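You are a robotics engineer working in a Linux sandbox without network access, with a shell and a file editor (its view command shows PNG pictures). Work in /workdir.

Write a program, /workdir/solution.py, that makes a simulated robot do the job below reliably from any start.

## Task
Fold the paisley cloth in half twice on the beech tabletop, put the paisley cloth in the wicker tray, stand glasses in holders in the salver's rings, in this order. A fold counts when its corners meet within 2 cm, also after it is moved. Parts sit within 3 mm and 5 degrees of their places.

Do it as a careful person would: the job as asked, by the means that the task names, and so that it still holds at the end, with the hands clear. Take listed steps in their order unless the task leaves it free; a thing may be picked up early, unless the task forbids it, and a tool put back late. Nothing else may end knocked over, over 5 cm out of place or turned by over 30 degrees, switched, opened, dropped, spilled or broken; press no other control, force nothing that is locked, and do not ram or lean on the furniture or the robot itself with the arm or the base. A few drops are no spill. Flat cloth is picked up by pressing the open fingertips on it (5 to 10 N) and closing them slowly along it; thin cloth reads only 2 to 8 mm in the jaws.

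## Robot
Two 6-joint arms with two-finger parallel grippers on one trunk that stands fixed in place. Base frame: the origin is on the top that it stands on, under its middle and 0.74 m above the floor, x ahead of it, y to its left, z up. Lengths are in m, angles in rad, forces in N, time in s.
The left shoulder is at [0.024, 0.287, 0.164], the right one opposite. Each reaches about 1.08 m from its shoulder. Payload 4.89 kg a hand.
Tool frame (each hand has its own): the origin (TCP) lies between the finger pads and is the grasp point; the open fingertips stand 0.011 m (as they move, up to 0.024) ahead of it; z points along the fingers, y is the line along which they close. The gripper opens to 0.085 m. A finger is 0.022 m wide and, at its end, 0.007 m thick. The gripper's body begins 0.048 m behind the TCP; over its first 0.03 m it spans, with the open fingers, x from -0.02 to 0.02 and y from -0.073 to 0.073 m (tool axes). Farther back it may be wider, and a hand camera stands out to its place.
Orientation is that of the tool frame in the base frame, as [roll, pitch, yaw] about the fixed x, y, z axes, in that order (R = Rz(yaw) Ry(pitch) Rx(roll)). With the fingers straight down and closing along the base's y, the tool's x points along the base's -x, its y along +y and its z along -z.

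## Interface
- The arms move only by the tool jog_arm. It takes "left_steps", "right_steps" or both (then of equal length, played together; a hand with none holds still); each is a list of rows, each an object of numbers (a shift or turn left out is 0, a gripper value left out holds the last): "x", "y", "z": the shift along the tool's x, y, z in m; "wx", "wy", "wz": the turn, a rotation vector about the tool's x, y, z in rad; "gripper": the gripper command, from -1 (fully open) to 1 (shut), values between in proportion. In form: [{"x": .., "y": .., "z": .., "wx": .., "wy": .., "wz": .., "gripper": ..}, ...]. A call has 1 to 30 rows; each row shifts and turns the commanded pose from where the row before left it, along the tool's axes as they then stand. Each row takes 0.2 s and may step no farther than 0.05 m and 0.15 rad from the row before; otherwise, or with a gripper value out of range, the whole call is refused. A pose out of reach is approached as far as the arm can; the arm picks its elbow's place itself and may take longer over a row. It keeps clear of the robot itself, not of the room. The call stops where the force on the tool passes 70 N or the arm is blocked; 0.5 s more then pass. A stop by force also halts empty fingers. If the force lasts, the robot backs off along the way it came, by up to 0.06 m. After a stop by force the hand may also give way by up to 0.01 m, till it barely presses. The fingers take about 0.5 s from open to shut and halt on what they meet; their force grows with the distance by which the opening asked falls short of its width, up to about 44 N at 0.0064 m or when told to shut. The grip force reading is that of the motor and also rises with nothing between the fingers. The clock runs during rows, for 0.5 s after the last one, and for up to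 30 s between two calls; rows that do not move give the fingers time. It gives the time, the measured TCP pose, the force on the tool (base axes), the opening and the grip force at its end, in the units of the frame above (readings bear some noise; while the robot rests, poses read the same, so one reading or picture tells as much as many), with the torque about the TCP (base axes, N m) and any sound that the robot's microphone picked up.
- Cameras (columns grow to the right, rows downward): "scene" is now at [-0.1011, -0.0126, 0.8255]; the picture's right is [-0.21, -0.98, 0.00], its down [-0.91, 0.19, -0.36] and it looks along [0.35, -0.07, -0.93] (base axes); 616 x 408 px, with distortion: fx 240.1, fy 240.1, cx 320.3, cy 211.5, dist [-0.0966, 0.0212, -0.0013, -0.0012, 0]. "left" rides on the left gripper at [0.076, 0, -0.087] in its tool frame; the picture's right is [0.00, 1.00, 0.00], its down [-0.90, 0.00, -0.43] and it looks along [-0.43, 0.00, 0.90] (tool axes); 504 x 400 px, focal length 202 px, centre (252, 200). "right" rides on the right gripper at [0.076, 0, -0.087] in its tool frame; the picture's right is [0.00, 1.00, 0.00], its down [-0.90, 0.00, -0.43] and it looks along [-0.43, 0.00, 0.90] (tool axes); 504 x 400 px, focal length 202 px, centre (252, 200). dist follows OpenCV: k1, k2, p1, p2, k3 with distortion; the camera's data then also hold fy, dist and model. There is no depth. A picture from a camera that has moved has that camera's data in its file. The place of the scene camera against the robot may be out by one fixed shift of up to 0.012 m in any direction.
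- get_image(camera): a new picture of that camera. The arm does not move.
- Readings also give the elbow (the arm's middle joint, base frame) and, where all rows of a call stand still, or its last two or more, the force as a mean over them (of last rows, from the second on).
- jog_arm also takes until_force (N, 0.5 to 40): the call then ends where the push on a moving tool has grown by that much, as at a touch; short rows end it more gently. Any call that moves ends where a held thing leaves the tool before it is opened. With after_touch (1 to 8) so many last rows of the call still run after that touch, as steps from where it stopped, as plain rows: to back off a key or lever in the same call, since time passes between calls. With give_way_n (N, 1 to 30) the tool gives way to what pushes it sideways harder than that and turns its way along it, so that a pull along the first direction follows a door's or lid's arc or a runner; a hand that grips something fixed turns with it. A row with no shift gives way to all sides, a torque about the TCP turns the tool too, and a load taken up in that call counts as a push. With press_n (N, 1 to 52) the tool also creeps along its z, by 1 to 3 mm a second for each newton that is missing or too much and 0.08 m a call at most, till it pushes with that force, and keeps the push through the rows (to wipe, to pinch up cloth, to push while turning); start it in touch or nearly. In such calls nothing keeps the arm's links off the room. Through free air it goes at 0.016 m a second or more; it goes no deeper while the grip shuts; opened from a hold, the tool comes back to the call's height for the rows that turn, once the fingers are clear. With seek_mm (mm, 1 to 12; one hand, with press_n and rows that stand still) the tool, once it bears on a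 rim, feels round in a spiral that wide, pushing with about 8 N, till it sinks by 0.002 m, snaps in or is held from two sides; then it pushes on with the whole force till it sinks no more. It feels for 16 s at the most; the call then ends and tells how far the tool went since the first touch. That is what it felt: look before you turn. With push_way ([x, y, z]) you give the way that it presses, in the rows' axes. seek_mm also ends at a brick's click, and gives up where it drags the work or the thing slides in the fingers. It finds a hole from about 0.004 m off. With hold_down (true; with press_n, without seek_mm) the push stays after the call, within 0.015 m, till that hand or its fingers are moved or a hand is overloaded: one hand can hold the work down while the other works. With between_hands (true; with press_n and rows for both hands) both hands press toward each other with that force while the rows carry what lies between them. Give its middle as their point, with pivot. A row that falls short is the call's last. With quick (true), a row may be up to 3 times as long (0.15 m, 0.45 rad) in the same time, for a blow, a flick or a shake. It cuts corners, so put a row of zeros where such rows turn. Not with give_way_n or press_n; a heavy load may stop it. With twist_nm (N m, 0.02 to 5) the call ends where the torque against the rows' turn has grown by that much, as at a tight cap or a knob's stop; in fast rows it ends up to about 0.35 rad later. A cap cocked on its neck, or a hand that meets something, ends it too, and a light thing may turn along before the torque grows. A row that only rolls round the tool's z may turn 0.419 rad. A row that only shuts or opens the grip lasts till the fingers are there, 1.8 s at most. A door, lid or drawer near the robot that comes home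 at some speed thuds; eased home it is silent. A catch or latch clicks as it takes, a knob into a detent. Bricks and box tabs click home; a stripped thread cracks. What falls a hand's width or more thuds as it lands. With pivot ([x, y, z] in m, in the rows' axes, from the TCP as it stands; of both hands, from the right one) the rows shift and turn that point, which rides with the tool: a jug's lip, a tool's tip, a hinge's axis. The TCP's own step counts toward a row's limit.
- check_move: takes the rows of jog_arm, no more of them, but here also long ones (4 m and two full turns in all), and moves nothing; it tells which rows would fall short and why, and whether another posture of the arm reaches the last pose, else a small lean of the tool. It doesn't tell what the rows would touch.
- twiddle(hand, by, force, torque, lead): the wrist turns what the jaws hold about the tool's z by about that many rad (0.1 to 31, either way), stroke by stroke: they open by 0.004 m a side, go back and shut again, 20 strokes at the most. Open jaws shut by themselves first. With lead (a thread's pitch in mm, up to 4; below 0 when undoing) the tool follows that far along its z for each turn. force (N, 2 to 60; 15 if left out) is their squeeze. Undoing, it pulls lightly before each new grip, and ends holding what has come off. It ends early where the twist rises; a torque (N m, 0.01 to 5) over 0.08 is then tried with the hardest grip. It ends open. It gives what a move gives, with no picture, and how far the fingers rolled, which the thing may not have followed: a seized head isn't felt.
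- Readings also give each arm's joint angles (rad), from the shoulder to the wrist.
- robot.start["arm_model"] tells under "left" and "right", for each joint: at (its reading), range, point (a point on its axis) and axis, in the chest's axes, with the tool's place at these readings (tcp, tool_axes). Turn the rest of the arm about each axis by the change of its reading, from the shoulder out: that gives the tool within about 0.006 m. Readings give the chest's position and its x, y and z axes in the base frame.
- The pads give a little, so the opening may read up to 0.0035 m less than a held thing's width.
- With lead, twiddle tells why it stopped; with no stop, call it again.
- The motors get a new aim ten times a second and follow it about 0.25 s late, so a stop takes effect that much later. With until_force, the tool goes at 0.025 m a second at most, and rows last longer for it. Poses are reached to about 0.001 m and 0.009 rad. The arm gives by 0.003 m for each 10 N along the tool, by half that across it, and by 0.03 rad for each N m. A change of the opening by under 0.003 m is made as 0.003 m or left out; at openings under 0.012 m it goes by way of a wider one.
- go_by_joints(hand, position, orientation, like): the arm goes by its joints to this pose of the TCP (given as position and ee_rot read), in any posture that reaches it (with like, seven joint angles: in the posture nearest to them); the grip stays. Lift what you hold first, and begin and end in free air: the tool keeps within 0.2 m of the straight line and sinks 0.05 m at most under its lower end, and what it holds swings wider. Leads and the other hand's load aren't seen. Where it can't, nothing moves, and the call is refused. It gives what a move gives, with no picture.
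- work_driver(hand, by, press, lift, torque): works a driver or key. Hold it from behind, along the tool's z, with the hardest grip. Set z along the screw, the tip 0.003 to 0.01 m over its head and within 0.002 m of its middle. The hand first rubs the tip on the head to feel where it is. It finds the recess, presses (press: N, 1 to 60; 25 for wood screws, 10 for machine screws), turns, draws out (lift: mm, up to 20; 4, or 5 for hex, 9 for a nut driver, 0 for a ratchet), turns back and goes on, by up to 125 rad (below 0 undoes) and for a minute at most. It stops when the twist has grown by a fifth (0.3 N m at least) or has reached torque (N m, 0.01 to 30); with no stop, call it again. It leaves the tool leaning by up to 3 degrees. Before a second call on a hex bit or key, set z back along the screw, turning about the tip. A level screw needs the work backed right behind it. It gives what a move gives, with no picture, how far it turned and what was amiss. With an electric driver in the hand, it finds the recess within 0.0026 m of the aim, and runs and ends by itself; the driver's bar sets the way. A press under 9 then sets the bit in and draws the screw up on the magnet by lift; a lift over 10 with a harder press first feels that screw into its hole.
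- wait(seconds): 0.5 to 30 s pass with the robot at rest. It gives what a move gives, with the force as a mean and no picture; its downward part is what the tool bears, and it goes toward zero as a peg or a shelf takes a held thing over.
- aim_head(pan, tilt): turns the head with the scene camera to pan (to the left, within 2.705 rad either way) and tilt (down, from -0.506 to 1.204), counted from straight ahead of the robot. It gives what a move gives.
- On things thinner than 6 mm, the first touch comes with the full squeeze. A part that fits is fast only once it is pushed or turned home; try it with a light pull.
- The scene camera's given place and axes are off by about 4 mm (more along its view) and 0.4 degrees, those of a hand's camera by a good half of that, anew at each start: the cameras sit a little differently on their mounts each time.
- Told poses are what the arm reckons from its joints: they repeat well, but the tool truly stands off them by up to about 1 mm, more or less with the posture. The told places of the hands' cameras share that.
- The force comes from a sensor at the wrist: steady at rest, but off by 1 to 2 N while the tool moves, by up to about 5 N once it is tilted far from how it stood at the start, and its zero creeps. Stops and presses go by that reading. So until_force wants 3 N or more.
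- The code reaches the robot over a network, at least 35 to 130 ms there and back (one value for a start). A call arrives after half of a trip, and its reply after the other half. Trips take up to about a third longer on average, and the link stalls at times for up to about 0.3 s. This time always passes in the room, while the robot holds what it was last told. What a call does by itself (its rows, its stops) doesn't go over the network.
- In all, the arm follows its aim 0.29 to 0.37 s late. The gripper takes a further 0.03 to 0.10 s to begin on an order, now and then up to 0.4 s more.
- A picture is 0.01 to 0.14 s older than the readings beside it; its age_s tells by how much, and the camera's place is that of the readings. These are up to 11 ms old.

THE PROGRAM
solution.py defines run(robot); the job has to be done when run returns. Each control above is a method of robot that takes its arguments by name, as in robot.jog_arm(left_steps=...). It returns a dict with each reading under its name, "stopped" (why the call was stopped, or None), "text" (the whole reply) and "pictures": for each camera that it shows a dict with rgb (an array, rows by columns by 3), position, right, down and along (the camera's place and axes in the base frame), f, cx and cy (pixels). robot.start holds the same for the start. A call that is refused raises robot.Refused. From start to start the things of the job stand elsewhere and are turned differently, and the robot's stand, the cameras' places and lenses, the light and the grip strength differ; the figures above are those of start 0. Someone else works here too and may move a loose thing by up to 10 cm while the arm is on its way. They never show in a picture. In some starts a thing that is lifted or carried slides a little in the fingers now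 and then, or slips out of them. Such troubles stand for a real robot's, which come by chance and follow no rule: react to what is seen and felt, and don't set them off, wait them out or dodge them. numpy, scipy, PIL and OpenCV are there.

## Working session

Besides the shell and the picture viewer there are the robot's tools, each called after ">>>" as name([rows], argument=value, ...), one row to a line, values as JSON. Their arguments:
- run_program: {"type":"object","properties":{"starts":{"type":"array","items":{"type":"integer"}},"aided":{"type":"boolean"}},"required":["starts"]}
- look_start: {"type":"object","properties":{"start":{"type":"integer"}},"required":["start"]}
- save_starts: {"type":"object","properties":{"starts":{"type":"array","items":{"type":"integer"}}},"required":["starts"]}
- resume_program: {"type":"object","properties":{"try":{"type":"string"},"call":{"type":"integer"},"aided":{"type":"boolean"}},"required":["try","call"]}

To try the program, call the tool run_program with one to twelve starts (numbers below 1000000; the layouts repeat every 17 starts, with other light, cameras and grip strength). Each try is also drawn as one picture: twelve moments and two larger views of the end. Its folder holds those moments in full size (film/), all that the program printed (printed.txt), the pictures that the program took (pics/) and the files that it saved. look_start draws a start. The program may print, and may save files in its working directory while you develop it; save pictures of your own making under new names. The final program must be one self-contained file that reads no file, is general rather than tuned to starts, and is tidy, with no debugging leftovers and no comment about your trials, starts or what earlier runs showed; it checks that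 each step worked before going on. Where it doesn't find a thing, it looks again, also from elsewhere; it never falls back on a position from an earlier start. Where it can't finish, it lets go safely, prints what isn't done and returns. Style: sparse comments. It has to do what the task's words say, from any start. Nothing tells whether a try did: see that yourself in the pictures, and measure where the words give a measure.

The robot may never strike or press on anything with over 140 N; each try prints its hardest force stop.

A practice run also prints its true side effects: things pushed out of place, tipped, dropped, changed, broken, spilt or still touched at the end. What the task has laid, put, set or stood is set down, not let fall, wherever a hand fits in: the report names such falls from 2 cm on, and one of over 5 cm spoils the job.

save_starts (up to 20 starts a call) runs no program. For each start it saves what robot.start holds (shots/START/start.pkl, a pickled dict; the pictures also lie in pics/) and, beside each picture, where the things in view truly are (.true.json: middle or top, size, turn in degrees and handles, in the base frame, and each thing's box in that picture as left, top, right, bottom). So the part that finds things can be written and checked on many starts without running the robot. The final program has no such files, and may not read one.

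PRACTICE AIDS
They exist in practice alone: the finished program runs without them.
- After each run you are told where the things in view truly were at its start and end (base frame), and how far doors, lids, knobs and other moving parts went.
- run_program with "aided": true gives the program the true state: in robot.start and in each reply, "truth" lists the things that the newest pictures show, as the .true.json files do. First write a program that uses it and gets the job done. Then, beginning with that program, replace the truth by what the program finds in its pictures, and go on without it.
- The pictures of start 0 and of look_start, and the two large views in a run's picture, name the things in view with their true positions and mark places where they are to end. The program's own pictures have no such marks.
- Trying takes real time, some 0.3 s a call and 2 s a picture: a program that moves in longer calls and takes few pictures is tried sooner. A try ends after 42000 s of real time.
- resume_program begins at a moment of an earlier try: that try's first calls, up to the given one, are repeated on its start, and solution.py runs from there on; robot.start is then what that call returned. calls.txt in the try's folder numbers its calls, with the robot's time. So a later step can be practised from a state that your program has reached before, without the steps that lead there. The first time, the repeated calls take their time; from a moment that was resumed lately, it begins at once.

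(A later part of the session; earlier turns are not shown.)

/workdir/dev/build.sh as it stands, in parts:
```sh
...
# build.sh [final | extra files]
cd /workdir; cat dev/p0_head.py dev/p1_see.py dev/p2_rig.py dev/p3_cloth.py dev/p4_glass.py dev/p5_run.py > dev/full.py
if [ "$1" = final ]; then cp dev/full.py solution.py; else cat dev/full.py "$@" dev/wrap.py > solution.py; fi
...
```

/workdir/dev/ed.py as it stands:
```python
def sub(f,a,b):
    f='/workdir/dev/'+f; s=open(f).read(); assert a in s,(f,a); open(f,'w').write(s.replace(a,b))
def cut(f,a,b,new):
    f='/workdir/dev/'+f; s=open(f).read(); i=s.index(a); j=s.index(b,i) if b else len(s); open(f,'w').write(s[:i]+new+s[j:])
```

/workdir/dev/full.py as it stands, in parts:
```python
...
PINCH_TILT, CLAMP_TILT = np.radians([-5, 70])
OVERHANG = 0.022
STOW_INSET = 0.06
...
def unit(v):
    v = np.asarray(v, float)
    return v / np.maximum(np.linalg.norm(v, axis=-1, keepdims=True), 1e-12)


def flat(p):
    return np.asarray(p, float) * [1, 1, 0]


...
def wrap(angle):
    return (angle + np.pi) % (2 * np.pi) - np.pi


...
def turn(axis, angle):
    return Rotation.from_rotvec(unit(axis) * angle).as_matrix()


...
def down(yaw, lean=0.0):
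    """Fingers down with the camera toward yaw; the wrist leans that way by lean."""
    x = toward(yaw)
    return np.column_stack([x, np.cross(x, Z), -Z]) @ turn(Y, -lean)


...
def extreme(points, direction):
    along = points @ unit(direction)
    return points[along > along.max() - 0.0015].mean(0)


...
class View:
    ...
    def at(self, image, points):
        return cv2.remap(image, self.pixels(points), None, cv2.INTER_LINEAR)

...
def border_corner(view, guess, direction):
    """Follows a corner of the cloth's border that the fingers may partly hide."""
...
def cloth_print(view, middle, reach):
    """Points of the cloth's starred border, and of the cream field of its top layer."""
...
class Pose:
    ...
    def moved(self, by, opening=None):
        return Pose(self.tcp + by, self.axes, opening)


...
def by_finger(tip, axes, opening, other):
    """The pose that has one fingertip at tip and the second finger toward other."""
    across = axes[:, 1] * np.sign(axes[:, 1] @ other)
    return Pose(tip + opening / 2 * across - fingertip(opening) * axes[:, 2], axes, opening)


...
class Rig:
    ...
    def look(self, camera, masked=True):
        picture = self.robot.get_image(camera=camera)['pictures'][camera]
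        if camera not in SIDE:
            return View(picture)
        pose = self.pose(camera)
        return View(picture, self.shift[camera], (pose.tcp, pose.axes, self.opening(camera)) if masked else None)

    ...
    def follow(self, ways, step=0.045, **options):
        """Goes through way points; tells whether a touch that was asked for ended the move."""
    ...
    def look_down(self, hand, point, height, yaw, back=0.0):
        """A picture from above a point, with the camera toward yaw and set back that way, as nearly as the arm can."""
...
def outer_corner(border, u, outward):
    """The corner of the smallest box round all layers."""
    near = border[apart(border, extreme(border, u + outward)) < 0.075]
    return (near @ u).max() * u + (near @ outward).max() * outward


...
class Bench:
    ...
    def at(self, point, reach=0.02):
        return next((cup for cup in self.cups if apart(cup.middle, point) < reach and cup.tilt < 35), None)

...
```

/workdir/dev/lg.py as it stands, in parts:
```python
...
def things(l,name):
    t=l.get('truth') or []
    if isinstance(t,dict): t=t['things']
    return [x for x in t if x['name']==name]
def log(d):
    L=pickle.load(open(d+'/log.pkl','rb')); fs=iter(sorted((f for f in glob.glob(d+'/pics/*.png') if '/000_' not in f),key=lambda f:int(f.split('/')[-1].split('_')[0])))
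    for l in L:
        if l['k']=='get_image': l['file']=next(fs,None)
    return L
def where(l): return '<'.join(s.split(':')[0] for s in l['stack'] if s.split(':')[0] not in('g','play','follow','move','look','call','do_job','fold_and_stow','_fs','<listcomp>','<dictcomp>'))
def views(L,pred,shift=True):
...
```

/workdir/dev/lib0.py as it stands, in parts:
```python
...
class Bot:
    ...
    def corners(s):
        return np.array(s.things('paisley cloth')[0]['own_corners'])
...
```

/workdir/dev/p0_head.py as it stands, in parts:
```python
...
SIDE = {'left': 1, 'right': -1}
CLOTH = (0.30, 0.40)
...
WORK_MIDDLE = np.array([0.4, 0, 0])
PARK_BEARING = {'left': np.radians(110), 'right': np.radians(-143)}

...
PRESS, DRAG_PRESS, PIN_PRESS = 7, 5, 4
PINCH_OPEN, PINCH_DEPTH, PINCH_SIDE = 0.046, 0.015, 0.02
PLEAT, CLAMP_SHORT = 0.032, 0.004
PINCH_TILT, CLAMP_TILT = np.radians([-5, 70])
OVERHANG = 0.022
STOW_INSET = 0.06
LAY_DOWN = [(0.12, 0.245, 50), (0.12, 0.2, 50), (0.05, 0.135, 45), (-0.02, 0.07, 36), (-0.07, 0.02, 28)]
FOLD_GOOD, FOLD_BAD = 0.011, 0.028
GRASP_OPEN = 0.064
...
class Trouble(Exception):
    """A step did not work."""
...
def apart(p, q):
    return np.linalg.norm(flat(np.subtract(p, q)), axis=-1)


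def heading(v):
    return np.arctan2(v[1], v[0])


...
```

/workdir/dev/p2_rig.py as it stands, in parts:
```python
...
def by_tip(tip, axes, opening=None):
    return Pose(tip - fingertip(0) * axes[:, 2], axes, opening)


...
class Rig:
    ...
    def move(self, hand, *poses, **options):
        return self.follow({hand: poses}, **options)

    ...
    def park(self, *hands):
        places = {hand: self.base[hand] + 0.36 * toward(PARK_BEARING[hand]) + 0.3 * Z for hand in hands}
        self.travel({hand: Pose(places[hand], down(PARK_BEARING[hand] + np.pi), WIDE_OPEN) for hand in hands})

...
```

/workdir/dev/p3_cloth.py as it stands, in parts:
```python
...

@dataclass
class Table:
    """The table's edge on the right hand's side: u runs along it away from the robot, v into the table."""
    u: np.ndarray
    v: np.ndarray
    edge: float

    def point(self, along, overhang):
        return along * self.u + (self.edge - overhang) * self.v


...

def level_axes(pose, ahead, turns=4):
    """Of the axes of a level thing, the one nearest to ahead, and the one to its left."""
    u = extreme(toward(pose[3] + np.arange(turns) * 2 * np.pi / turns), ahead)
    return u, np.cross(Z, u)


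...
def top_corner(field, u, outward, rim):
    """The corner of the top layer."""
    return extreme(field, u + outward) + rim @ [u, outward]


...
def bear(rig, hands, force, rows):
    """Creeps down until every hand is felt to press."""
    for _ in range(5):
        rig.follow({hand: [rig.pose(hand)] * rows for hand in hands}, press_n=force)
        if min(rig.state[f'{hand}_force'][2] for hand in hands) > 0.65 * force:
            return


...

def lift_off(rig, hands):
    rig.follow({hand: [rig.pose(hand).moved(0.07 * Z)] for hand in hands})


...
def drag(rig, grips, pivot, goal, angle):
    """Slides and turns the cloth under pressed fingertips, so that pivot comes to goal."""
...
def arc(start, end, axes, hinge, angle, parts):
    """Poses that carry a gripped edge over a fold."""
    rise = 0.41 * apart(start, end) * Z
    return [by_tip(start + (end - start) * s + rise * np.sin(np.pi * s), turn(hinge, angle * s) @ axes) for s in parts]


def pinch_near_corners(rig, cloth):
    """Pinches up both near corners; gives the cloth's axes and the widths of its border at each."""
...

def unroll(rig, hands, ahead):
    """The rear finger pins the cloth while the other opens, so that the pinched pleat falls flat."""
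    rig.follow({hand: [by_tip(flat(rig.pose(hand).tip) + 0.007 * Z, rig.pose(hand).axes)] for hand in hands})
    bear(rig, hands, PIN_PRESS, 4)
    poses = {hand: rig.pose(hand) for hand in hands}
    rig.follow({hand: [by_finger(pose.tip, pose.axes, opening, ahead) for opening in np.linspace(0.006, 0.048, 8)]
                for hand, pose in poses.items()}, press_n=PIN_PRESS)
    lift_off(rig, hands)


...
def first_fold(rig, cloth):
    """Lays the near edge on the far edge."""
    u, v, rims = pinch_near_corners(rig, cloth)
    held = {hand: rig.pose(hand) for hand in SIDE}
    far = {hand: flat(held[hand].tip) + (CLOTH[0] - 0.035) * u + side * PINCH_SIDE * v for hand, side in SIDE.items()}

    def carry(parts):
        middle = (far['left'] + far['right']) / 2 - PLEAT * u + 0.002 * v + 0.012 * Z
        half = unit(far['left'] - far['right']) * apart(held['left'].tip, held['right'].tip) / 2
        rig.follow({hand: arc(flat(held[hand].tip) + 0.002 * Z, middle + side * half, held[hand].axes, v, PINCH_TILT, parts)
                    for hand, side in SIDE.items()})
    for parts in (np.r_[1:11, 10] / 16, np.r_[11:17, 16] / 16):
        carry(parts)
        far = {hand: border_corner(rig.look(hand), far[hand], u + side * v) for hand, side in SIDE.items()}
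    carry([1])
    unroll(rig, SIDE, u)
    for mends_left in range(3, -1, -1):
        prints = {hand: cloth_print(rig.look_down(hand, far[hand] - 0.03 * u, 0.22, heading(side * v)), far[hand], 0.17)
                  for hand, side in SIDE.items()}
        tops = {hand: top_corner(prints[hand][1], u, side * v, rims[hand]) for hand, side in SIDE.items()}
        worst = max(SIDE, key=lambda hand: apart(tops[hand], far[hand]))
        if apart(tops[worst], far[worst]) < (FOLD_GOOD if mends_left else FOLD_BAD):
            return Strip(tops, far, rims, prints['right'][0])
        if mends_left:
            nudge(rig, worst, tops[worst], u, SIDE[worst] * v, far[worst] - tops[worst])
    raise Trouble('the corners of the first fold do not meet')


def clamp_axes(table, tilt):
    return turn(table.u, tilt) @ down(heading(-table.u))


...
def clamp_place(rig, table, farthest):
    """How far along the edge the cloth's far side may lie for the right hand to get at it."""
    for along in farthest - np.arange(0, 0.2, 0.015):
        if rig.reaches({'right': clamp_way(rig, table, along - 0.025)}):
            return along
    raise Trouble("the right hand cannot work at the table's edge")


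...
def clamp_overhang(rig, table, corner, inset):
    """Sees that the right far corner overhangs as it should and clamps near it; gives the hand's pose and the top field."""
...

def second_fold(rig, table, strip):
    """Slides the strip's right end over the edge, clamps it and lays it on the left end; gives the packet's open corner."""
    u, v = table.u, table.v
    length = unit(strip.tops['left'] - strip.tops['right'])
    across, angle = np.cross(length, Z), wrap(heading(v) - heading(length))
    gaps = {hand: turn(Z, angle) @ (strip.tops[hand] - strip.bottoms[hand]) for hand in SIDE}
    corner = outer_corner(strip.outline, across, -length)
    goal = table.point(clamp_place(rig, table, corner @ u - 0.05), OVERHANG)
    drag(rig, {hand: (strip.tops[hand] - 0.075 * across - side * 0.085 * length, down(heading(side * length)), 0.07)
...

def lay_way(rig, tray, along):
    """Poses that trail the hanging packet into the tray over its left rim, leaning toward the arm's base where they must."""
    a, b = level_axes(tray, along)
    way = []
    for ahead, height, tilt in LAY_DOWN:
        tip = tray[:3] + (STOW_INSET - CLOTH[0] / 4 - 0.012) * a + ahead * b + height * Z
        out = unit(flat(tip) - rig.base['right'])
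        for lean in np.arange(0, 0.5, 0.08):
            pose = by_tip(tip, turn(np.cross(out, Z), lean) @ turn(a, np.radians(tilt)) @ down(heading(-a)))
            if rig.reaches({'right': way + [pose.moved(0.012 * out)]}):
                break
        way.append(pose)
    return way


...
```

```bash
cd /workdir/dev; cat a8.py; python3 a8.py 020 3 5 7 9 13 14 15 | cut -c1-220; cat tl.py; cat ed.py
```

```text
from lg import *
from scipy.spatial.transform import Rotation as R
# fold 1 in the frame of the cloth as pinched: movement of far corners, tips, forces
for d in sys.argv[2:]:
    L=log(f'runs/{sys.argv[1]}_start{d}'); st={}; print('==',d); A=None
    for l in L:
        st.update(l)
        if 'n' in l and l['k']=='jog_arm':
            w=where(l); t=things(l,'paisley cloth')
            if t and any(k in w for k in ('unroll','carry<first','grip<pinch<pinch')):
                c=np.array(t[0]['own_corners'])
                if A is None: u=(c[1]-c[2]); u[2]=0; v=-u/np.linalg.norm(u); u=np.cross(v,Z); A=np.c_[u,v,Z]; o={'right':c[1]*[1,1,0],'left':c[2]*[1,1,0]}
                tip={h:np.array(st[h+'_position'])+.0245*R.from_euler('xyz',st[h+'_ee_rot']).as_matrix()[:,2] for h in o}
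                f=lambda p:(','.join('%d'%x for x in np.round(1000*p@A))).ljust(12)
                F=lambda h:(','.join('%.1f'%x for x in np.array(st[h+'_force'])@A)).ljust(15)
                print('  ',l['n'],w.split('<')[0][:5].ljust(5),'R far',f(c[1]-o['right'])[:9],'c',f(c[0]-o['right']),'tip',f(tip['right']-o['right']),F('right'),'| L far',f(c[2]-o['left'])[:9],'c',f(c[3]-o['left']),'tip',f(tip['left']-o['left']),F('left'))
== 3
   70 grip  R far 0,0,1     c -262,-3,1    tip -261,18,1    -3.2,0.2,16.1   | L far 0,0,1     c -261,-8,1    tip -260,-29,1   0.9,0.3,2.0    
   71 carry R far 0,0,1     c -118,-3,93   tip -117,17,93   -0.2,0.3,-0.7   | L far 1,0,1     c -115,-8,96   tip -114,-28,96  -0.4,-0.5,0.9  
   74 carry R far -11,1,1   c -36,3,12     tip -36,24,11    0.2,-0.3,-0.4   | L far 5,1,1     c -36,-1,13    tip -35,-22,12   0.0,-0.1,1.0   
   77 carry R far -19,2,1   c -46,6,13     tip -45,27,13    0.6,-0.7,-0.4   | L far 11,0,1    c -30,0,13     tip -29,-21,12   0.1,0.6,1.4    
   78 unrol R far -23,2,1   c -46,6,7      tip -45,27,6     0.4,0.0,0.4     | L far 10,1,1    c -30,0,8      tip -29,-20,7    0.4,0.5,1.6    
   79 bear  R far -23,2,1   c -45,6,4      tip -44,27,3     0.1,-0.3,4.6    | L far 10,1,1    c -30,0,7      tip -29,-20,5    0.7,0.2,1.6    
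   80 bear  R far -23,2,1   c -45,6,4      tip -44,27,3     -0.2,-0.4,4.6   | L far 10,1,1    c -29,0,6      tip -29,-20,4    1.0,0.4,3.5    
   81 unrol R far -23,2,1   c -10,5,11     tip -21,27,2     -1.5,-1.3,2.9   | L far 11,-1,1   c 6,-2,14      tip -5,-21,3     -0.3,0.3,2.0   
   82 lift_ R far -23,2,1   c -10,5,11     tip -21,27,72    0.2,0.1,-1.1    | L far 11,-1,1   c 7,-3,15      tip -6,-21,73    0.2,0.5,0.2    
== 5
   84 grip  R far 0,0,1     c -264,-2,1    tip -262,20,1    -1.2,1.0,11.4   | L far 0,0,1     c -264,-12,1   tip -264,-28,1   1.6,8.5,36.0   
   85 carry R far 0,0,1     c -118,-1,93   tip -117,21,93   -0.5,-0.5,0.4   | L far 0,0,1     c -117,-12,95  tip -117,-28,95  0.2,-0.4,0.3   
   88 carry R far -9,0,1    c -37,2,12     tip -36,25,12    -0.5,-0.5,0.6   | L far 4,0,1     c -35,-5,13    tip -34,-21,12   0.1,-0.4,0.0   
   91 carry R far -17,1,1   c -45,5,12     tip -44,27,12    -0.4,-0.5,0.7   | L far 8,-1,1    c -32,-6,13    tip -31,-22,12   0.1,-0.2,0.1   
   92 unrol R far -20,2,1   c -45,5,7      tip -44,27,7     -0.1,-0.5,1.3   | L far 7,-1,1    c -32,-6,9     tip -31,-22,7    0.4,-0.2,0.5   
   93 bear  R far -20,2,1   c -45,5,4      tip -44,28,5     0.3,-0.5,1.4    | L far 7,-1,1    c -31,-5,6     tip -31,-22,4    0.4,-0.2,2.5   
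   94 bear  R far -20,2,1   c -45,5,4      tip -44,27,4     -0.1,-0.5,3.3   | L far 7,-1,1    c -31,-5,5     tip -31,-22,4    0.4,-0.3,3.3   
   95 unrol R far -18,2,1   c -8,3,8       tip -19,27,4     -1.4,-0.5,2.9   | L far 9,-1,1    c 5,-6,14      tip -6,-22,3     -0.2,-0.3,1.5  
   96 lift_ R far -18,2,1   c -8,3,9       tip -20,27,73    -0.5,-0.4,-0.2  | L far 9,-1,1    c 5,-6,14      tip -6,-21,73    0.4,-0.2,0.1   
== 7
   80 grip  R far 0,0,1     c -263,-2,1    tip -262,19,1    -0.3,-0.1,6.9   | L far 0,0,1     c -263,-9,1    tip -263,-27,1   -0.2,1.1,2.0   
   81 carry R far 0,0,1     c -118,-3,95   tip -117,18,95   0.1,-0.0,-0.7   | L far 1,0,1     c -117,-9,96   tip -117,-27,96  -0.2,-0.1,0.4  
   84 carry R far -8,0,1    c -37,4,12     tip -36,24,12    0.5,-0.2,0.7    | L far 5,1,1     c -38,-4,15    tip -37,-21,15   -0.6,0.0,1.0   
   87 carry R far -16,1,1   c -44,4,13     tip -43,25,12    0.1,-0.4,0.6    | L far 5,1,1     c -36,-4,14    tip -36,-20,13   -0.4,-0.1,0.7  
   88 unrol R far -18,1,1   c -44,4,8      tip -43,25,8     0.4,-0.6,0.9    | L far 5,1,1     c -36,-4,14    tip -36,-20,14   -0.3,0.2,0.7   
   89 bear  R far -20,1,1   c -44,4,5      tip -43,25,5     0.9,-0.4,1.1    | L far 4,0,1     c -36,-4,13    tip -36,-20,12   0.1,-0.1,0.7   
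   90 bear  R far -19,1,1   c -43,4,3      tip -42,25,3     0.6,-0.2,3.4    | L far 4,1,1     c -36,-4,11    tip -36,-20,10   -0.2,-0.3,0.6  
   91 bear  R far -19,1,1   c -43,4,3      tip -42,25,3     -0.1,-0.1,4.8   | L far 2,1,1     c -36,-4,9     tip -35,-21,8    -0.5,0.1,0.9   
   92 bear  R far -19,1,1   c -43,4,3      tip -42,25,3     0.1,-0.1,3.6    | L far 2,1,1     c -35,-5,8     tip -34,-22,6    -0.4,-0.1,0.4  
   93 bear  R far -19,1,1   c -43,4,3      tip -42,25,3     0.2,-0.2,3.8    | L far 4,0,1     c -32,-8,6     tip -32,-25,5    -0.5,0.4,0.9   
   94 unrol R far -18,2,1   c -9,2,12      tip -19,25,3     -0.5,-0.3,2.8   | L far 9,-4,1    c 5,-9,15      tip -7,-26,3     -1.7,-1.0,5.6  
   95 lift_ R far -18,2,1   c -7,3,9       tip -18,26,72    0.6,0.1,-0.3    | L far 10,-5,1   c 6,-9,14      tip -10,-21,67   0.1,-0.1,-0.4  
== 9
   124 grip  R far 0,0,1     c -264,-1,1    tip -263,21,1    0.4,0.7,2.8     | L far 0,0,1     c -262,-10,2   tip -261,-25,1   0.9,-1.0,1.5   
   125 carry R far -1,1,1    c -118,-1,94   tip -117,20,94   -0.2,0.3,0.3    | L far 1,0,1     c -116,-10,94  tip -115,-26,94  1.0,-0.4,-0.8  
   128 carry R far -11,1,1   c -37,5,13     tip -36,26,13    0.6,0.4,0.5     | L far 3,0,1     c -35,-4,13    tip -34,-19,12   0.3,0.3,-0.6   
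   131 carry R far -20,0,1   c -45,5,12     tip -43,26,12    0.4,0.7,0.2     | L far 6,-1,1    c -33,-5,13    tip -32,-20,12   0.8,0.1,-0.3   
   132 unrol R far -23,0,1   c -45,5,7      tip -43,26,7     0.9,1.0,0.3     | L far 3,-1,1    c -33,-5,8     tip -32,-20,7    0.1,0.7,0.2    
   133 bear  R far -23,0,1   c -45,5,4      tip -43,26,4     1.0,0.7,1.9     | L far 3,-1,1    c -32,-4,6     tip -32,-20,4    1.0,0.7,2.6    
   134 bear  R far -23,0,1   c -44,5,4      tip -43,26,4     0.6,0.8,3.0     | L far 3,-1,1    c -32,-4,6     tip -31,-20,4    0.8,0.8,3.2    
   135 unrol R far -23,1,1   c -10,4,13     tip -19,26,3     -0.7,0.2,2.7    | L far 4,-2,1    c 4,-5,13      tip -8,-20,3     -0.2,0.2,1.7   
   136 lift_ R far -23,1,1   c -8,3,8       tip -19,26,73    0.3,0.2,-0.4    | L far 4,-2,1    c 4,-5,12      tip -8,-21,72    1.0,0.4,-1.3   
== 13
   69 grip  R far 0,0,1     c -263,-1,1    tip -262,20,1    -1.0,0.3,10.8   | L far 0,0,1     c -260,-11,1   tip -260,-28,1   -0.6,4.4,24.7  
   70 carry R far -1,0,1    c -117,-1,93   tip -116,21,93   -0.4,-0.2,0.0   | L far 3,0,1     c -115,-9,96   tip -115,-27,96  -0.4,-0.8,0.5  
   73 carry R far -10,2,1   c -38,4,12     tip -37,25,12    -0.1,-0.5,0.4   | L far 4,0,1     c -32,-5,13    tip -31,-23,12   -0.8,-0.1,0.6  
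   76 carry R far -13,3,1   c -44,5,13     tip -44,26,13    -0.0,-0.4,0.1   | L far 4,0,1     c -31,-5,13    tip -31,-23,12   -0.9,-0.8,1.1  
   77 unrol R far -13,3,1   c -44,5,7      tip -43,26,7     0.0,-0.5,0.1    | L far 2,1,1     c -31,-5,9     tip -30,-22,7    -0.5,-0.3,1.2  
   78 bear  R far -13,3,1   c -44,5,4      tip -43,26,4     0.3,-0.2,4.1    | L far 1,1,1     c -31,-5,7     tip -30,-22,5    0.1,-0.6,1.3   
   79 bear  R far -13,3,1   c -44,5,4      tip -43,26,4     0.2,-0.9,3.9    | L far 1,1,1     c -30,-4,6     tip -30,-22,4    0.3,-0.0,3.4   
   80 unrol R far -12,3,1   c -7,2,6       tip -19,26,3     -1.2,-0.4,2.9   | L far 2,-1,1    c 6,-6,14      tip -6,-23,3     -1.0,0.2,0.7   
   81 lift_ R far -12,3,1   c -6,3,5       tip -19,26,72    -0.4,-0.2,-0.1  | L far 2,-1,1    c 6,-6,12      tip -7,-22,73    -0.3,-0.5,-0.2 
== 14
   98 grip  R far 0,0,1     c -263,-1,1    tip -262,20,1    -1.7,0.1,11.1   | L far 0,0,1     c -261,-9,2    tip -261,-29,1   -0.1,-0.9,1.4  
   99 carry R far 0,0,1     c -118,-1,94   tip -117,21,94   -0.0,0.4,-0.2   | L far 1,1,1     c -115,-8,96   tip -115,-28,95  -0.5,-0.3,-0.3 
   102 carry R far -9,1,1    c -35,4,12     tip -34,25,12    -0.5,0.0,-0.4   | L far 4,0,1     c -35,-2,12    tip -34,-23,11   -0.2,-0.4,-0.2 
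   105 carry R far -17,2,1   c -44,6,12     tip -44,27,12    0.4,-0.0,-0.3   | L far 9,0,1     c -31,-1,13    tip -31,-22,13   -0.3,-0.2,-0.5 
   106 unrol R far -17,2,1   c -45,6,8      tip -44,27,7     0.5,0.1,0.0     | L far 8,2,1     c -32,-2,9     tip -32,-21,7    0.2,0.1,0.7    
   107 bear  R far -17,2,1   c -43,6,4      tip -43,27,3     -0.8,0.1,4.3    | L far 7,1,1     c -32,-2,6     tip -31,-22,4    0.1,0.1,3.5    
   108 unrol R far -17,3,1   c -8,4,12      tip -19,27,3     -1.4,-0.2,3.0   | L far 9,0,1     c 5,-4,15      tip -7,-22,3     -0.9,0.1,2.0   
   109 lift_ R far -17,3,1   c -6,5,7       tip -19,27,72    -0.0,0.1,0.0    | L far 9,0,1     c 5,-4,14      tip -7,-21,73    0.1,-0.3,-0.7  
== 15
   70 grip  R far 0,0,1     c -263,-2,1    tip -262,20,1    -0.1,0.1,8.5    | L far 0,0,1     c -262,-9,1    tip -261,-26,1   -0.9,4.8,21.1  
   71 carry R far -1,1,1    c -118,-1,95   tip -117,20,94   -0.7,0.3,-0.4   | L far 1,0,1     c -116,-9,97   tip -116,-26,96  -0.6,-0.0,0.8  
   74 carry R far -1,1,2    c -34,5,16     tip -33,26,15    0.3,-0.8,5.8    | L far 2,1,1     c -34,-2,13    tip -33,-19,12   -0.8,0.2,2.0   
   77 carry R far -1,1,2    c -36,6,15     tip -36,27,14    -1.2,-0.1,9.7   | L far 3,0,1     c -33,-1,13    tip -33,-18,12   -0.5,-0.2,1.7  
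   78 unrol R far -1,1,2    c -34,8,14     tip -34,29,13    -0.2,4.6,21.4   | L far 1,1,1     c -33,-1,8     tip -33,-18,7    -0.3,-0.4,2.2  
   79 bear  R far -15,-5,1  c -38,7,4      tip -37,28,3     -0.0,0.6,3.5    | L far 3,-8,1    c -33,-1,7     tip -33,-18,6    0.3,0.2,1.2    
   80 bear  R far -15,-5,1  c -38,7,4      tip -37,28,3     -0.7,0.7,4.7    | L far 2,-7,1    c -33,-1,6     tip -32,-18,4    0.2,-0.3,2.6   
   81 bear  R far -15,-5,1  c -37,6,4      tip -37,28,3     -1.0,0.7,4.8    | L far 2,-7,1    c -33,-1,6     tip -32,-18,4    0.7,0.2,3.3    
   82 unrol R far -15,-5,2  c -4,8,17      tip -13,28,3     -1.4,-0.4,2.9   | L far 4,-9,1    c 5,-2,13      tip -7,-18,3     0.4,-0.5,2.6   
   83 lift_ R far -15,-4,1  c -3,8,15      tip -14,28,70    -0.4,-0.3,-0.6  | L far 4,-9,1    c 4,-3,11      tip -8,-18,73    -0.3,-0.7,1.0  
import sys,time; sys.path.insert(0,'/workdir/dev')
import cam
from cam import load,runlog,true_cups,zoom,sheet,proj
for f in ('p0_head','p1_see','p2_rig','p3_cloth','p4_glass'): exec(open(f'/workdir/dev/{f}.py').read())
def mkview(l,shift=(0,0,0)):
    d=load(l['file']); return View(d,shift,None if l['cam']=='scene' else (*l['pose'],l['w']))
def truth(l,name): return [t for t in l['truth'] if t['name']==name]
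def sub(f,a,b):
    f='/workdir/dev/'+f; s=open(f).read(); assert a in s,(f,a); open(f,'w').write(s.replace(a,b))
def cut(f,a,b,new):
    f='/workdir/dev/'+f; s=open(f).read(); i=s.index(a); j=s.index(b,i) if b else len(s); open(f,'w').write(s[:i]+new+s[j:])
```

```bash
cd /workdir/dev; cat t21.py; ls t*.py a*.py; python3 - <<'E'
from lg import *
L=log('runs/020_start5')
for l in L:
    if l['k']=='get_image': print(l['n'],where(l),l['kw'],l['file'].split('/')[-1])
t=[things(l,'paisley cloth') for l in L if things(l,'paisley cloth')][-1]; print(t)
E
```

```text
from lg import *
from tl import *
import cv2
run=sys.argv[1]; rows=[]
for d in sys.argv[2:]:
    L=log(f'runs/{run}_start{d}'); tiles=[]
    for pred,pick in ((lambda l: where(l).startswith('look_down<clamp_overhang<second'),-1),(lambda l: where(l).startswith('look_down<second_fold'),-1),(lambda l: where(l).startswith('look_down<clamp_overhang<stow'),-1),(lambda l: where(l).startswith('look_down<stow'),-1)):
        ls=[l for l in L if l['k']=='get_image' and pred(l)]
        if not ls: tiles.append(np.zeros((300,330,3),np.uint8)); continue
        view=views(L,lambda l:l is ls[pick])[0]; t=things(ls[pick],'paisley cloth')[0]; m=flat(t['centre'])
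        if not tiles: m=m-0.09*V
        a,b=np.meshgrid(np.arange(165,-165,-1)*.001,np.arange(150,-150,-1)*.001)
        plan=m+a[...,None]*V+b[...,None]*U+(0.004+0.005*(len(tiles)==3))*Z
        im=np.uint8(view.at(view.rgb,plan)).copy()
        for k,c in enumerate(t['own_corners']):
            x,y=165-1000*(c-m)@V,150-1000*(c-m)@U; cv2.circle(im,(int(x),int(y)),2,(0,255,0),-1)
        cv2.putText(im,d,(3,15),0,.5,(255,255,0)); tiles.append(im)
    rows.append(np.hstack(tiles))
cv2.imwrite('/tmp/m.png',np.vstack(rows)[...,::-1])
a1.py
a2.py
a3.py
a4.py
a5.py
a6.py
a7.py
a8.py
t1.py
t10.py
t11.py
t12.py
t13.py
t14.py
t15.py
t16.py
t17.py
t18.py
t19.py
t2.py
t20.py
t21.py
t22.py
t23.py
t24.py
t3.py
t4.py
t5.py
t6.py
t7.py
t8.py
t9.py
tl.py
3 overviews<guesses<locate {'camera': 'scene'} 004_scene.png
7 look_down<locate {'camera': 'left'} 009_left.png
10 look_down<locate {'camera': 'left'} 012_left.png
13 look_down<calibrate {'camera': 'left'} 016_left.png
16 look_down<calibrate {'camera': 'left'} 020_left.png
19 look_down<calibrate {'camera': 'left'} 024_left.png
20 overviews<guesses<locate {'camera': 'scene'} 025_scene.png
23 look_down<locate {'camera': 'left'} 029_left.png
26 look_down<locate {'camera': 'left'} 032_left.png
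41 look_down<locate {'camera': 'left'} 048_left.png
44 look_down<locate {'camera': 'left'} 052_left.png
50 look_down<overviews<guesses<locate {'camera': 'left'} 059_left.png
53 look_down<overviews<guesses<locate {'camera': 'left'} 062_left.png
56 look_down<locate {'camera': 'left'} 066_left.png
59 look_down<locate {'camera': 'left'} 070_left.png
64 look_down<calibrate {'camera': 'right'} 077_right.png
67 look_down<calibrate {'camera': 'right'} 081_right.png
70 look_down<calibrate {'camera': 'right'} 085_right.png
73 look_down<find_table {'camera': 'right'} 089_right.png
76 look_down<find_table {'camera': 'right'} 092_right.png
79 pinch_near_corners<first_fold {'camera': 'left'} 096_left.png
80 pinch_near_corners<first_fold {'camera': 'right'} 097_right.png
86 first_fold {'camera': 'left'} 105_left.png
87 first_fold {'camera': 'right'} 106_right.png
89 first_fold {'camera': 'left'} 108_left.png
90 first_fold {'camera': 'right'} 109_right.png
99 look_down<first_fold {'camera': 'left'} 120_left.png
102 look_down<first_fold {'camera': 'right'} 123_right.png
113 look_down<clamp_overhang<second_fold {'camera': 'right'} 136_right.png
118 second_fold {'camera': 'right'} 142_right.png
123 look_down<second_fold {'camera': 'right'} 148_right.png
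131 look_down<clamp_overhang<stow {'camera': 'right'} 157_right.png
140 look_down<clamp_overhang<stow {'camera': 'right'} 167_right.png
146 look_down<stow {'camera': 'left'} 174_left.png
154 stow {'camera': 'left'} 183_left.png
161 look_down<stow {'camera': 'left'} 191_left.png
[{'name': 'paisley cloth', 'centre': [0.615, 0.232, 0.01], 'corners': [[0.746, 0.211, 0.006], [0.598, 0.353, 0.021], [0.491, 0.248, 0.008], [0.632, 0.113, 0.009]], 'top_z': 0.031, 'own_corners': [[0.632, 0.113, 0.009], [0.636, 0.124, 0.011], [0.639, 0.113, 0.006], [0.636, 0.113, 0.008]], 'lies_open': 0.27}]
```

```bash
cd /workdir/dev; cat > t25.py <<'E'
from lg import *
from tl import *
import cv2
rows=[]
for d in sys.argv[2:]:
    L=log(f'runs/{sys.argv[1]}_start{d}'); ls=[l for l in L if l['k']=='get_image' and where(l)=='look_down<first_fold'][-2:]
    out=[];tiles=[]
    c=np.array(things(ls[0],'paisley cloth')[0]['own_corners']); v=unit(flat(c[2]-c[1])); u=np.cross(v,Z)
    for l,side,k in zip(ls,(1,-1),(2,1)):
        view=views(L,lambda x:x is l)[0]
        border,field=cloth_print(view,flat(c[k]),0.17)
        o=outer_corner(border,u,side*v); h=outer_corner(border,-u,side*v); h2=extreme(border,-u+side*v)
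        out.append((round(1000*(h-c[k])@u),round(1000*(h-c[k])@v*side),round(1000*(h2-c[k])@v*side),round(1000*(o-c[k])@v*side)))
        a,b=np.meshgrid(np.arange(120,-120,-1)*.001,np.arange(40,-180,-1)*.001)
        plan=flat(c[k])-side*.07*v+a[...,None]*v+b[...,None]*u+.003*Z
        tiles.append(np.uint8(view.at(view.rgb,plan)))
    print(d,out); rows.append(np.hstack(tiles))
cv2.imwrite('/tmp/m.png',np.vstack([np.hstack(rows[k:k+2]) for k in range(0,len(rows),2)])[...,::-1])
E
python3 t25.py 020 3 5 7 9 13 15
```

```text
3 [(-146, 4, 1, 0), (-140, -7, -11, -1)]
5 [(-146, 4, 1, -1), (-141, -7, -11, -1)]
7 [(-147, 7, 4, 1), (-141, -6, -9, -1)]
9 [(-146, 5, 3, 0), (-138, -7, -11, -1)]
13 [(-147, 5, 2, -1), (-139, -6, -9, -1)]
15 [(-148, 10, 7, 9), (-137, -7, -10, -1)]
```

View /tmp/m.png

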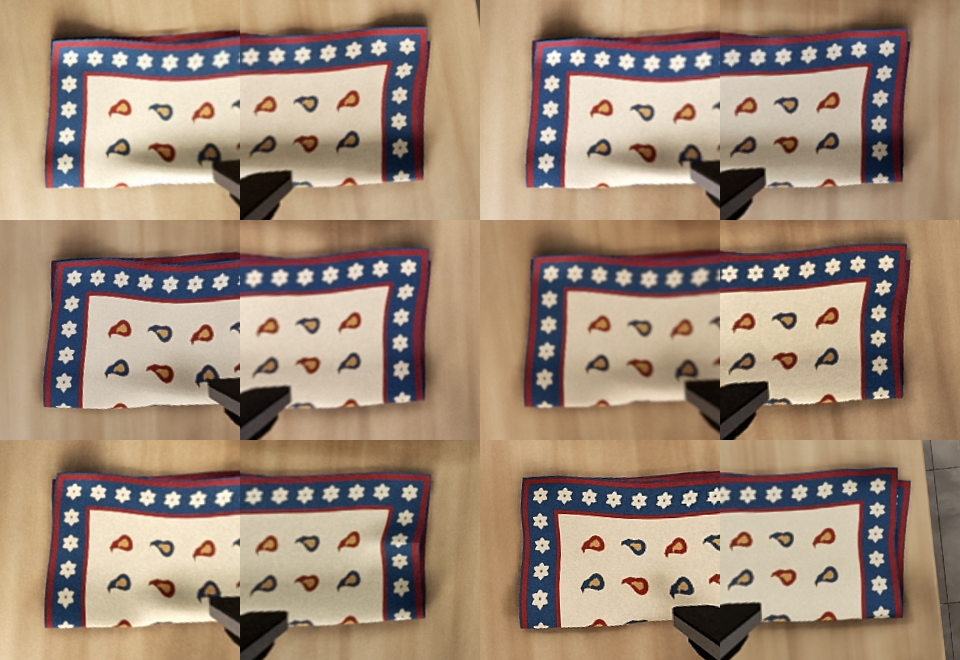

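```bash
cd /workdir/dev; cp -r /workdir/dev /tmp/dev_ctx6_backup 2>/dev/null; python3 - <<'E'
from ed import *
sub('p0_head.py',"PLEAT, CLAMP_SHORT = 0.032, 0.004","PLEAT = 0.037")
sub('p0_head.py',"STOW_INSET = 0.06","STOW_INSET = 0.045")
cut('p0_head.py',"LAY_DOWN =","FOLD_GOOD","LAY_DOWN = [(0.085, 0.245, 50), (0.085, 0.19, 50), (0.04, 0.14, 45), (-0.02, 0.075, 36), (-0.07, 0.02, 28)]\n")
sub('p0_head.py',"FOLD_GOOD, FOLD_BAD = 0.011, 0.028","FOLD_GOOD, FOLD_BAD = 0.011, 0.028")
sub('p0_head.py',"np.radians(110)","np.radians(130)")
cut('p3_cloth.py',"@dataclass\nclass Strip","def level_axes",'''@dataclass
class Strip:
    """The cloth after one fold, by hand: its top corners, those below them, the border's widths and its outline."""
    tops: dict
    bottoms: dict
    rims: dict
    outlines: dict


''')
cut('p3_cloth.py',"def unroll","def clamp_axes",'''def mirrored(points, near, far):
    """Where points come to lie in the fold that best takes the near corners to the far ones."""
    sweep = far['left'] + far['right'] - near['left'] - near['right']
    line = far['left'] + near['left'] - far['right'] - near['right']
    ahead = unit(CLOTH[0] * sweep + CLOTH[1] * np.cross(line, Z))
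    crease = np.mean([*near.values(), *far.values()], 0)
    return {hand: point + 2 * (crease - point) @ ahead * ahead for hand, point in points.items()}


def unroll(rig, ahead):
    """The rear finger pins the cloth while the other opens, so that the pinched pleat falls flat."""
    poses = {hand: rig.pose(hand) for hand in SIDE}
    rig.follow({hand: [by_finger(pose.tip, pose.axes, opening, ahead) for opening in np.linspace(0.006, 0.048, 8)]
                for hand, pose in poses.items()}, press_n=PIN_PRESS)
    lift_off(rig, SIDE)


def first_fold(rig, cloth):
    """Lays the near edge on the far edge, and lifts it again where the lower layer has shifted in the landing."""
    u, v, rims = pinch_near_corners(rig, cloth)
    held = {hand: rig.pose(hand) for hand in SIDE}
    tips = {hand: flat(pose.tip) for hand, pose in held.items()}
    near = {hand: tips[hand] - PLEAT * u + side * PINCH_SIDE * v for hand, side in SIDE.items()}
    far = {hand: corner + CLOTH[0] * u for hand, corner in near.items()}

    def carry(parts):
        rig.follow({hand: arc(tips[hand] + 0.002 * Z, end + 0.008 * Z, held[hand].axes, v, PINCH_TILT, parts / 16)
                    for hand, end in mirrored(tips, near, far).items()})

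    def far_corners():
        return {hand: border_corner(rig.look(hand), far[hand], u + side * v) for hand, side in SIDE.items()}
    carry(np.r_[1:11, 10])
    for landings_left in (2, 1, 0):
        far = far_corners()
        carry(np.r_[11:17, 16])
        bear(rig, SIDE, PIN_PRESS, 4)
        aimed, far = far, far_corners()
        if not landings_left or max(apart(aimed[hand], far[hand]) for hand in SIDE) < FOLD_GOOD:
            break
        rig.follow({hand: [rig.pose(hand).moved(0.025 * Z)] for hand in SIDE}, step=0.015)
        near = {hand: near[hand] + (far[hand] - aimed[hand]) for hand in SIDE}
        tips = {hand: tips[hand] + (far[hand] - aimed[hand]) for hand in SIDE}
        carry(np.r_[13, 12, 11, 10, 10])
    unroll(rig, u)
    prints = {hand: cloth_print(rig.look_down(hand, far[hand] - 0.03 * u, 0.22, heading(side * v)), far[hand], 0.17)
              for hand, side in SIDE.items()}
    tops = {hand: top_corner(prints[hand][1], u, side * v, rims[hand]) for hand, side in SIDE.items()}
    if max(apart(tops[hand], far[hand]) for hand in SIDE) > FOLD_BAD:
        raise Trouble('the corners of the first fold do not meet')
    return Strip(tops, far, rims, {hand: prints[hand][0] for hand in SIDE})


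''')
E
grep -n "mirrored" -r p*.py | head
```

```text
p3_cloth.py:146:def mirrored(points, near, far):
p3_cloth.py:173:                    for hand, end in mirrored(tips, near, far).items()})
```

```bash
cd /workdir/dev; python3 - <<'E'
from ed import *
cut('p3_cloth.py',"def first_fold","    unroll(rig, u)",'''def shifted(points, before, after):
    """Points that have gone along with a pair of corners."""
    spin = turn(Z, heading(after['left'] - after['right']) - heading(before['left'] - before['right']))
    return {hand: sum(after.values()) / 2 + spin @ (point - sum(before.values()) / 2) for hand, point in points.items()}


def first_fold(rig, cloth):
    """Lays the near edge on the far edge, and lifts it again if the lower layer has shifted in the landing."""
    u, v, rims = pinch_near_corners(rig, cloth)
    held = {hand: rig.pose(hand) for hand in SIDE}
    tips = {hand: flat(pose.tip) for hand, pose in held.items()}
    near = {hand: tips[hand] - PLEAT * u + side * PINCH_SIDE * v for hand, side in SIDE.items()}
    far = {hand: corner + CLOTH[0] * u for hand, corner in near.items()}

    def carry(parts):
        rig.follow({hand: arc(tips[hand] + 0.002 * Z, end + 0.012 * Z, held[hand].axes, v, PINCH_TILT, parts / 16)
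                    for hand, end in mirrored(tips, near, far).items()})

    def far_corners():
        return {hand: border_corner(rig.look(hand), far[hand], u + side * v) for hand, side in SIDE.items()}
    carry(np.r_[1:11, 10])
    far = far_corners()
    for landings_left in (2, 1, 0):
        carry(np.r_[11:17, 16])
        rise(rig, SIDE, -0.005)
        bear(rig, SIDE, PIN_PRESS, 4)
        aimed, far = far, far_corners()
        if not landings_left or max(apart(aimed[hand], far[hand]) for hand in SIDE) < FOLD_GOOD:
            break
        rise(rig, SIDE, 0.025)
        carry(np.r_[13, 12, 11, 10, 10])
        far = far_corners()
        tips, near = shifted(tips, aimed, far), shifted(near, aimed, far)
''')
s=open('p3_cloth.py').read()
s=s.replace('''def lift_off(rig, hands):
    rig.follow({hand: [rig.pose(hand).moved(0.07 * Z)] for hand in hands})''','''def rise(rig, hands, by=0.07):
    rig.follow({hand: [rig.pose(hand).moved(by * Z)] for hand in hands})''').replace('lift_off(','rise(')
s=s.replace('''    rise = 0.41 * apart(start, end) * Z
    return [by_tip(start + (end - start) * s + rise * np.sin(np.pi * s)''','''    crown = 0.41 * apart(start, end) * Z
    return [by_tip(start + (end - start) * s + crown * np.sin(np.pi * s)''')
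open('p3_cloth.py','w').write(s)
cut('p3_cloth.py',"def second_fold","def lay_way",'''def hinge_lag(strip, across, length):
    """By how much the corners at the first crease would fall short when the open corners meet."""
    return sum(outer_corner(strip.outlines[hand], -across, side * length) - (strip.tops[hand] + strip.bottoms[hand]) / 2
               for hand, side in SIDE.items()) @ length


def second_fold(rig, table, strip):
    """Slides the strip's right end over the edge, clamps it and lays it on the left end; gives the packet's open corner."""
    u, v = table.u, table.v
    length = unit(strip.tops['left'] - strip.tops['right'])
    across, angle = np.cross(length, Z), wrap(heading(v) - heading(length))
    gaps = {hand: turn(Z, angle) @ (strip.tops[hand] - strip.bottoms[hand]) for hand in SIDE}
    lead = 0.002 * u + np.clip(hinge_lag(strip, across, length), -0.016, 0.016) * (v / 2 + u / 4)
    corner = outer_corner(strip.outlines['right'], across, -length)
    goal = table.point(clamp_place(rig, table, corner @ u - 0.05), OVERHANG)
    drag(rig, {hand: (strip.tops[hand] - 0.075 * across - side * 0.085 * length, down(heading(side * length)), 0.07)
               for hand, side in SIDE.items()}, corner, goal, angle)
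    rig.park('left')
    pose, field = clamp_overhang(rig, table, goal, 0.047)
    corner = top_corner(field, u, -v, strip.rims['right']) - gaps['right'] / 2
    reach, target = flat(pose.tip) - corner, corner + CLOTH[1] * v

    def carry(parts):
        end = target + reach @ u * u - reach @ v * v + lead + 0.017 * Z
        rig.move('right', *arc(pose.tip, end, pose.axes, u, -CLAMP_TILT - np.radians(28), parts / 18))
    carry(np.r_[1:13, 12])
    field = cloth_print(rig.look('right'), target - 0.02 * (u + v), 0.1)[1]
    target = top_corner(field, u, v, strip.rims['left']) - gaps['left'] / 2
    carry(np.r_[13:19])
    pose = rig.pose('right')
    rig.move('right', pose.moved(0, 0.016), pose.moved(0.035 * v + 0.005 * Z), pose.moved(0.05 * v + 0.05 * Z),
             by_tip(pose.tip + 0.02 * v + 0.1 * Z, clamp_axes(table, 0)), step=0.02)
    view = rig.look_down('right', target - 0.04 * u, 0.23, heading(-u), 0.03)
    border, field = cloth_print(view, target - 0.06 * (u + v), 0.17)
    if apart(top_corner(field, u, v, strip.rims['right']), target + lead) > FOLD_BAD:
        raise Trouble('the corners of the second fold do not meet')
    return outer_corner(border, u, v)


''')
sub('p3_cloth.py',"(STOW_INSET - CLOTH[0] / 4 - 0.012) * a","(STOW_INSET - CLOTH[0] / 4) * a")
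E
grep -n "rise" p2_rig.py p3_cloth.py p4_glass.py p1_see.py | head -30; cat a5.py; cat a6.py; sed -n 1,60p cam.py
```

```text
p2_rig.py:146:        for swerve, rise, lean in sorted(choices, key=lambda choice: abs(choice) @ [1, 15, 3]):
p2_rig.py:148:            goal = Pose(point + spin @ ((height + rise) * Z - axes @ (CAMERA - back * X)), spin @ axes, WIDE_OPEN)
p2_rig.py:168:        """Lowers what the hand holds until it rests, frees it and rises, as far as each of these goes."""
p3_cloth.py:79:def rise(rig, hands, by=0.07):
p3_cloth.py:88:    """Closes pressed fingers slowly; those that catch nothing open and rise."""
p3_cloth.py:105:    rise(rig, grips)
p3_cloth.py:135:            rise(rig, free)
p3_cloth.py:160:    rise(rig, SIDE)
p3_cloth.py:187:        rise(rig, SIDE, -0.005)
p3_cloth.py:192:        rise(rig, SIDE, 0.025)
p1_see.py:291:        rise = np.stack([here - one, here - other])
p1_see.py:292:        score = (0.2 * agree + shown * (rise / (abs(rise) + 0.12)).mean(0)).mean(1)
p1_see.py:305:    rise = poses[:, 5]
p1_see.py:306:    slant = np.sqrt(np.maximum(1 - rise ** 2, 0))
p1_see.py:307:    lowest = poses[:, 2] - np.maximum(HEIGHT[kind] * rise + PROFILE[kind][-1] * slant, RIM * slant)
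p1_see.py:308:    highest = np.where(rise > 0.99, RING_FLOOR + HOLDER_FLOOR, 0.004)
from lg import *
L=log(sys.argv[1]); st={}; n=0; ch=0
for l in L:
    n=l.get('n',n); st.update(l)
    if l['k']=='check_move': ch+=1
    if l['k']=='trouble': print(n,'   TROUBLE',l['name'],l['text'][:90], 'at',fm(st['left_position']))
    elif l['k']=='ret':
        if l['name']=='survey': print(n,'t',st['time'],'survey',fm(l['out'][0]),[c['kind'][0]+fm(c['top'])+'/%.2f/%.0f'%(c['score'],np.degrees(np.arccos(c['axis'][2]))) for c in l['out'][1]])
        elif l['name']=='plan_grasp':
            o=l['out']; print(n,'  plan',ch,'checks',o and [(fm(p['tcp']),round(np.degrees(np.arctan2(p['axes'][1,0],p['axes'][0,0]))),round(np.degrees(np.arccos(-p['axes'][2,2])))) for p in o]); ch=0
        elif l['name'] in('look_again','fit_held'): print(n,'   ',l['name'],fm(l['out']['top']),round(l['out']['score'],2))
from lg import *
# last calls before each trouble
for d in sys.argv[2:]:
    L=log(f'runs/{sys.argv[1]}_start{d}'); print('==',d); seen=set()
    for i,l in enumerate(L):
        if l['k']=='trouble':
            J=[m for m in L[:i] if m['k']=='jog_arm' ]
            m=J[-1]
            if m['n'] in seen: continue
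            seen.add(m['n'])
            print(' ',l['name'],l['text'][:50],'| call',m['n'],[s for s in m['stack'] if s.split(':')[0] not in('g','call','play')][:4],'L',fm(m['left_position']),'R',fm(m['right_position']),np.round(m['right_ee_rot'],2),'jR',m['right_joint angles'],'F',m['left_force'],m['right_force'])
import json,cv2,numpy as np
np.set_printoptions(suppress=True,precision=4,linewidth=160)
def load(f):
    f=f[:-4] if f.endswith('.png') else f
    d=json.load(open(f+'.json')); d['rgb']=cv2.imread(f+'.png')[:,:,::-1].copy(); return d
def proj(d,P):
    R=np.array([d['right'],d['down'],d['along']]); q=(np.asarray(P)-d['position'])@R.T
    x,y=q[...,0]/q[...,2],q[...,1]/q[...,2]
    if 'dist' in d:
        k1,k2,p1,p2,k3=d['dist']; r=x*x+y*y; g=1+r*(k1+r*(k2+r*k3))
        x,y=x*g+2*p1*x*y+p2*(r+2*x*x),y*g+p1*(r+2*y*y)+2*p2*x*y
    return np.stack([d['cx']+d['f']*x,d['cy']+d.get('fy',d['f'])*y],-1)
def ortho(d,c,a,w,h,z,res):
    u=np.array([np.cos(a),np.sin(a),0]);v=np.array([-u[1],u[0],0])
    X,Y=np.meshgrid(np.arange(-w/2,w/2,res),np.arange(h/2,-h/2,-res))
    p=proj(d,np.array([c[0],c[1],z])+X[...,None]*u+Y[...,None]*v).astype(np.float32)
    return cv2.remap(d['rgb'],p[...,0]-0.5,p[...,1]-0.5,cv2.INTER_CUBIC)
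import pickle,glob
def runlog(d):
    L=pickle.load(open(d+'/log.pkl','rb')); fs=sorted(f for f in glob.glob(d+'/pics/*.png') if '/000_' not in f)
    for l,f in zip(L,fs): l['file']=f
    return L
def true_cups(truth):
    out=[]
    for t in truth:
        c=np.array(t.get('centre',[0,0,0]),float)
        if t['name']=='silver glass holder':
            a=np.radians(t['yaw']); c=c+0.0125*np.array([-np.sin(a),np.cos(a),0]); out.append(('holder',c+[0,0,0.021],t))
        if t['name']=='ruby glass': out.append(('glass',c+[0,0,0.039],t))
    return out
def circ(c,r,n=60):
    t=np.linspace(0,2*np.pi,n,endpoint=False); return np.asarray(c)+r*np.c_[np.cos(t),np.sin(t),0*t]
def zoom(d,c,half,sc,curves=()):
    p=proj(d,c); M=np.array([[sc,0,(half-p[0])*sc+sc/2-0.5],[0,sc,(half-p[1])*sc+sc/2-0.5]])
    im=cv2.warpAffine(d['rgb'],M,(int(2*half*sc),int(2*half*sc)),flags=cv2.INTER_CUBIC)
    for P in curves:
        for q in (proj(d,P)-p+half)*sc: cv2.circle(im,(int(q[0]),int(q[1])),1,(0,255,0),-1)
    return im
def sheet(ims,cols,out='dev/m.png'):
    ims=list(ims); ims+= [ims[0]*0]*(-len(ims)%cols)
    cv2.imwrite(out,np.vstack([np.hstack(ims[i:i+cols]) for i in range(0,len(ims),cols)])[:,:,::-1])
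```

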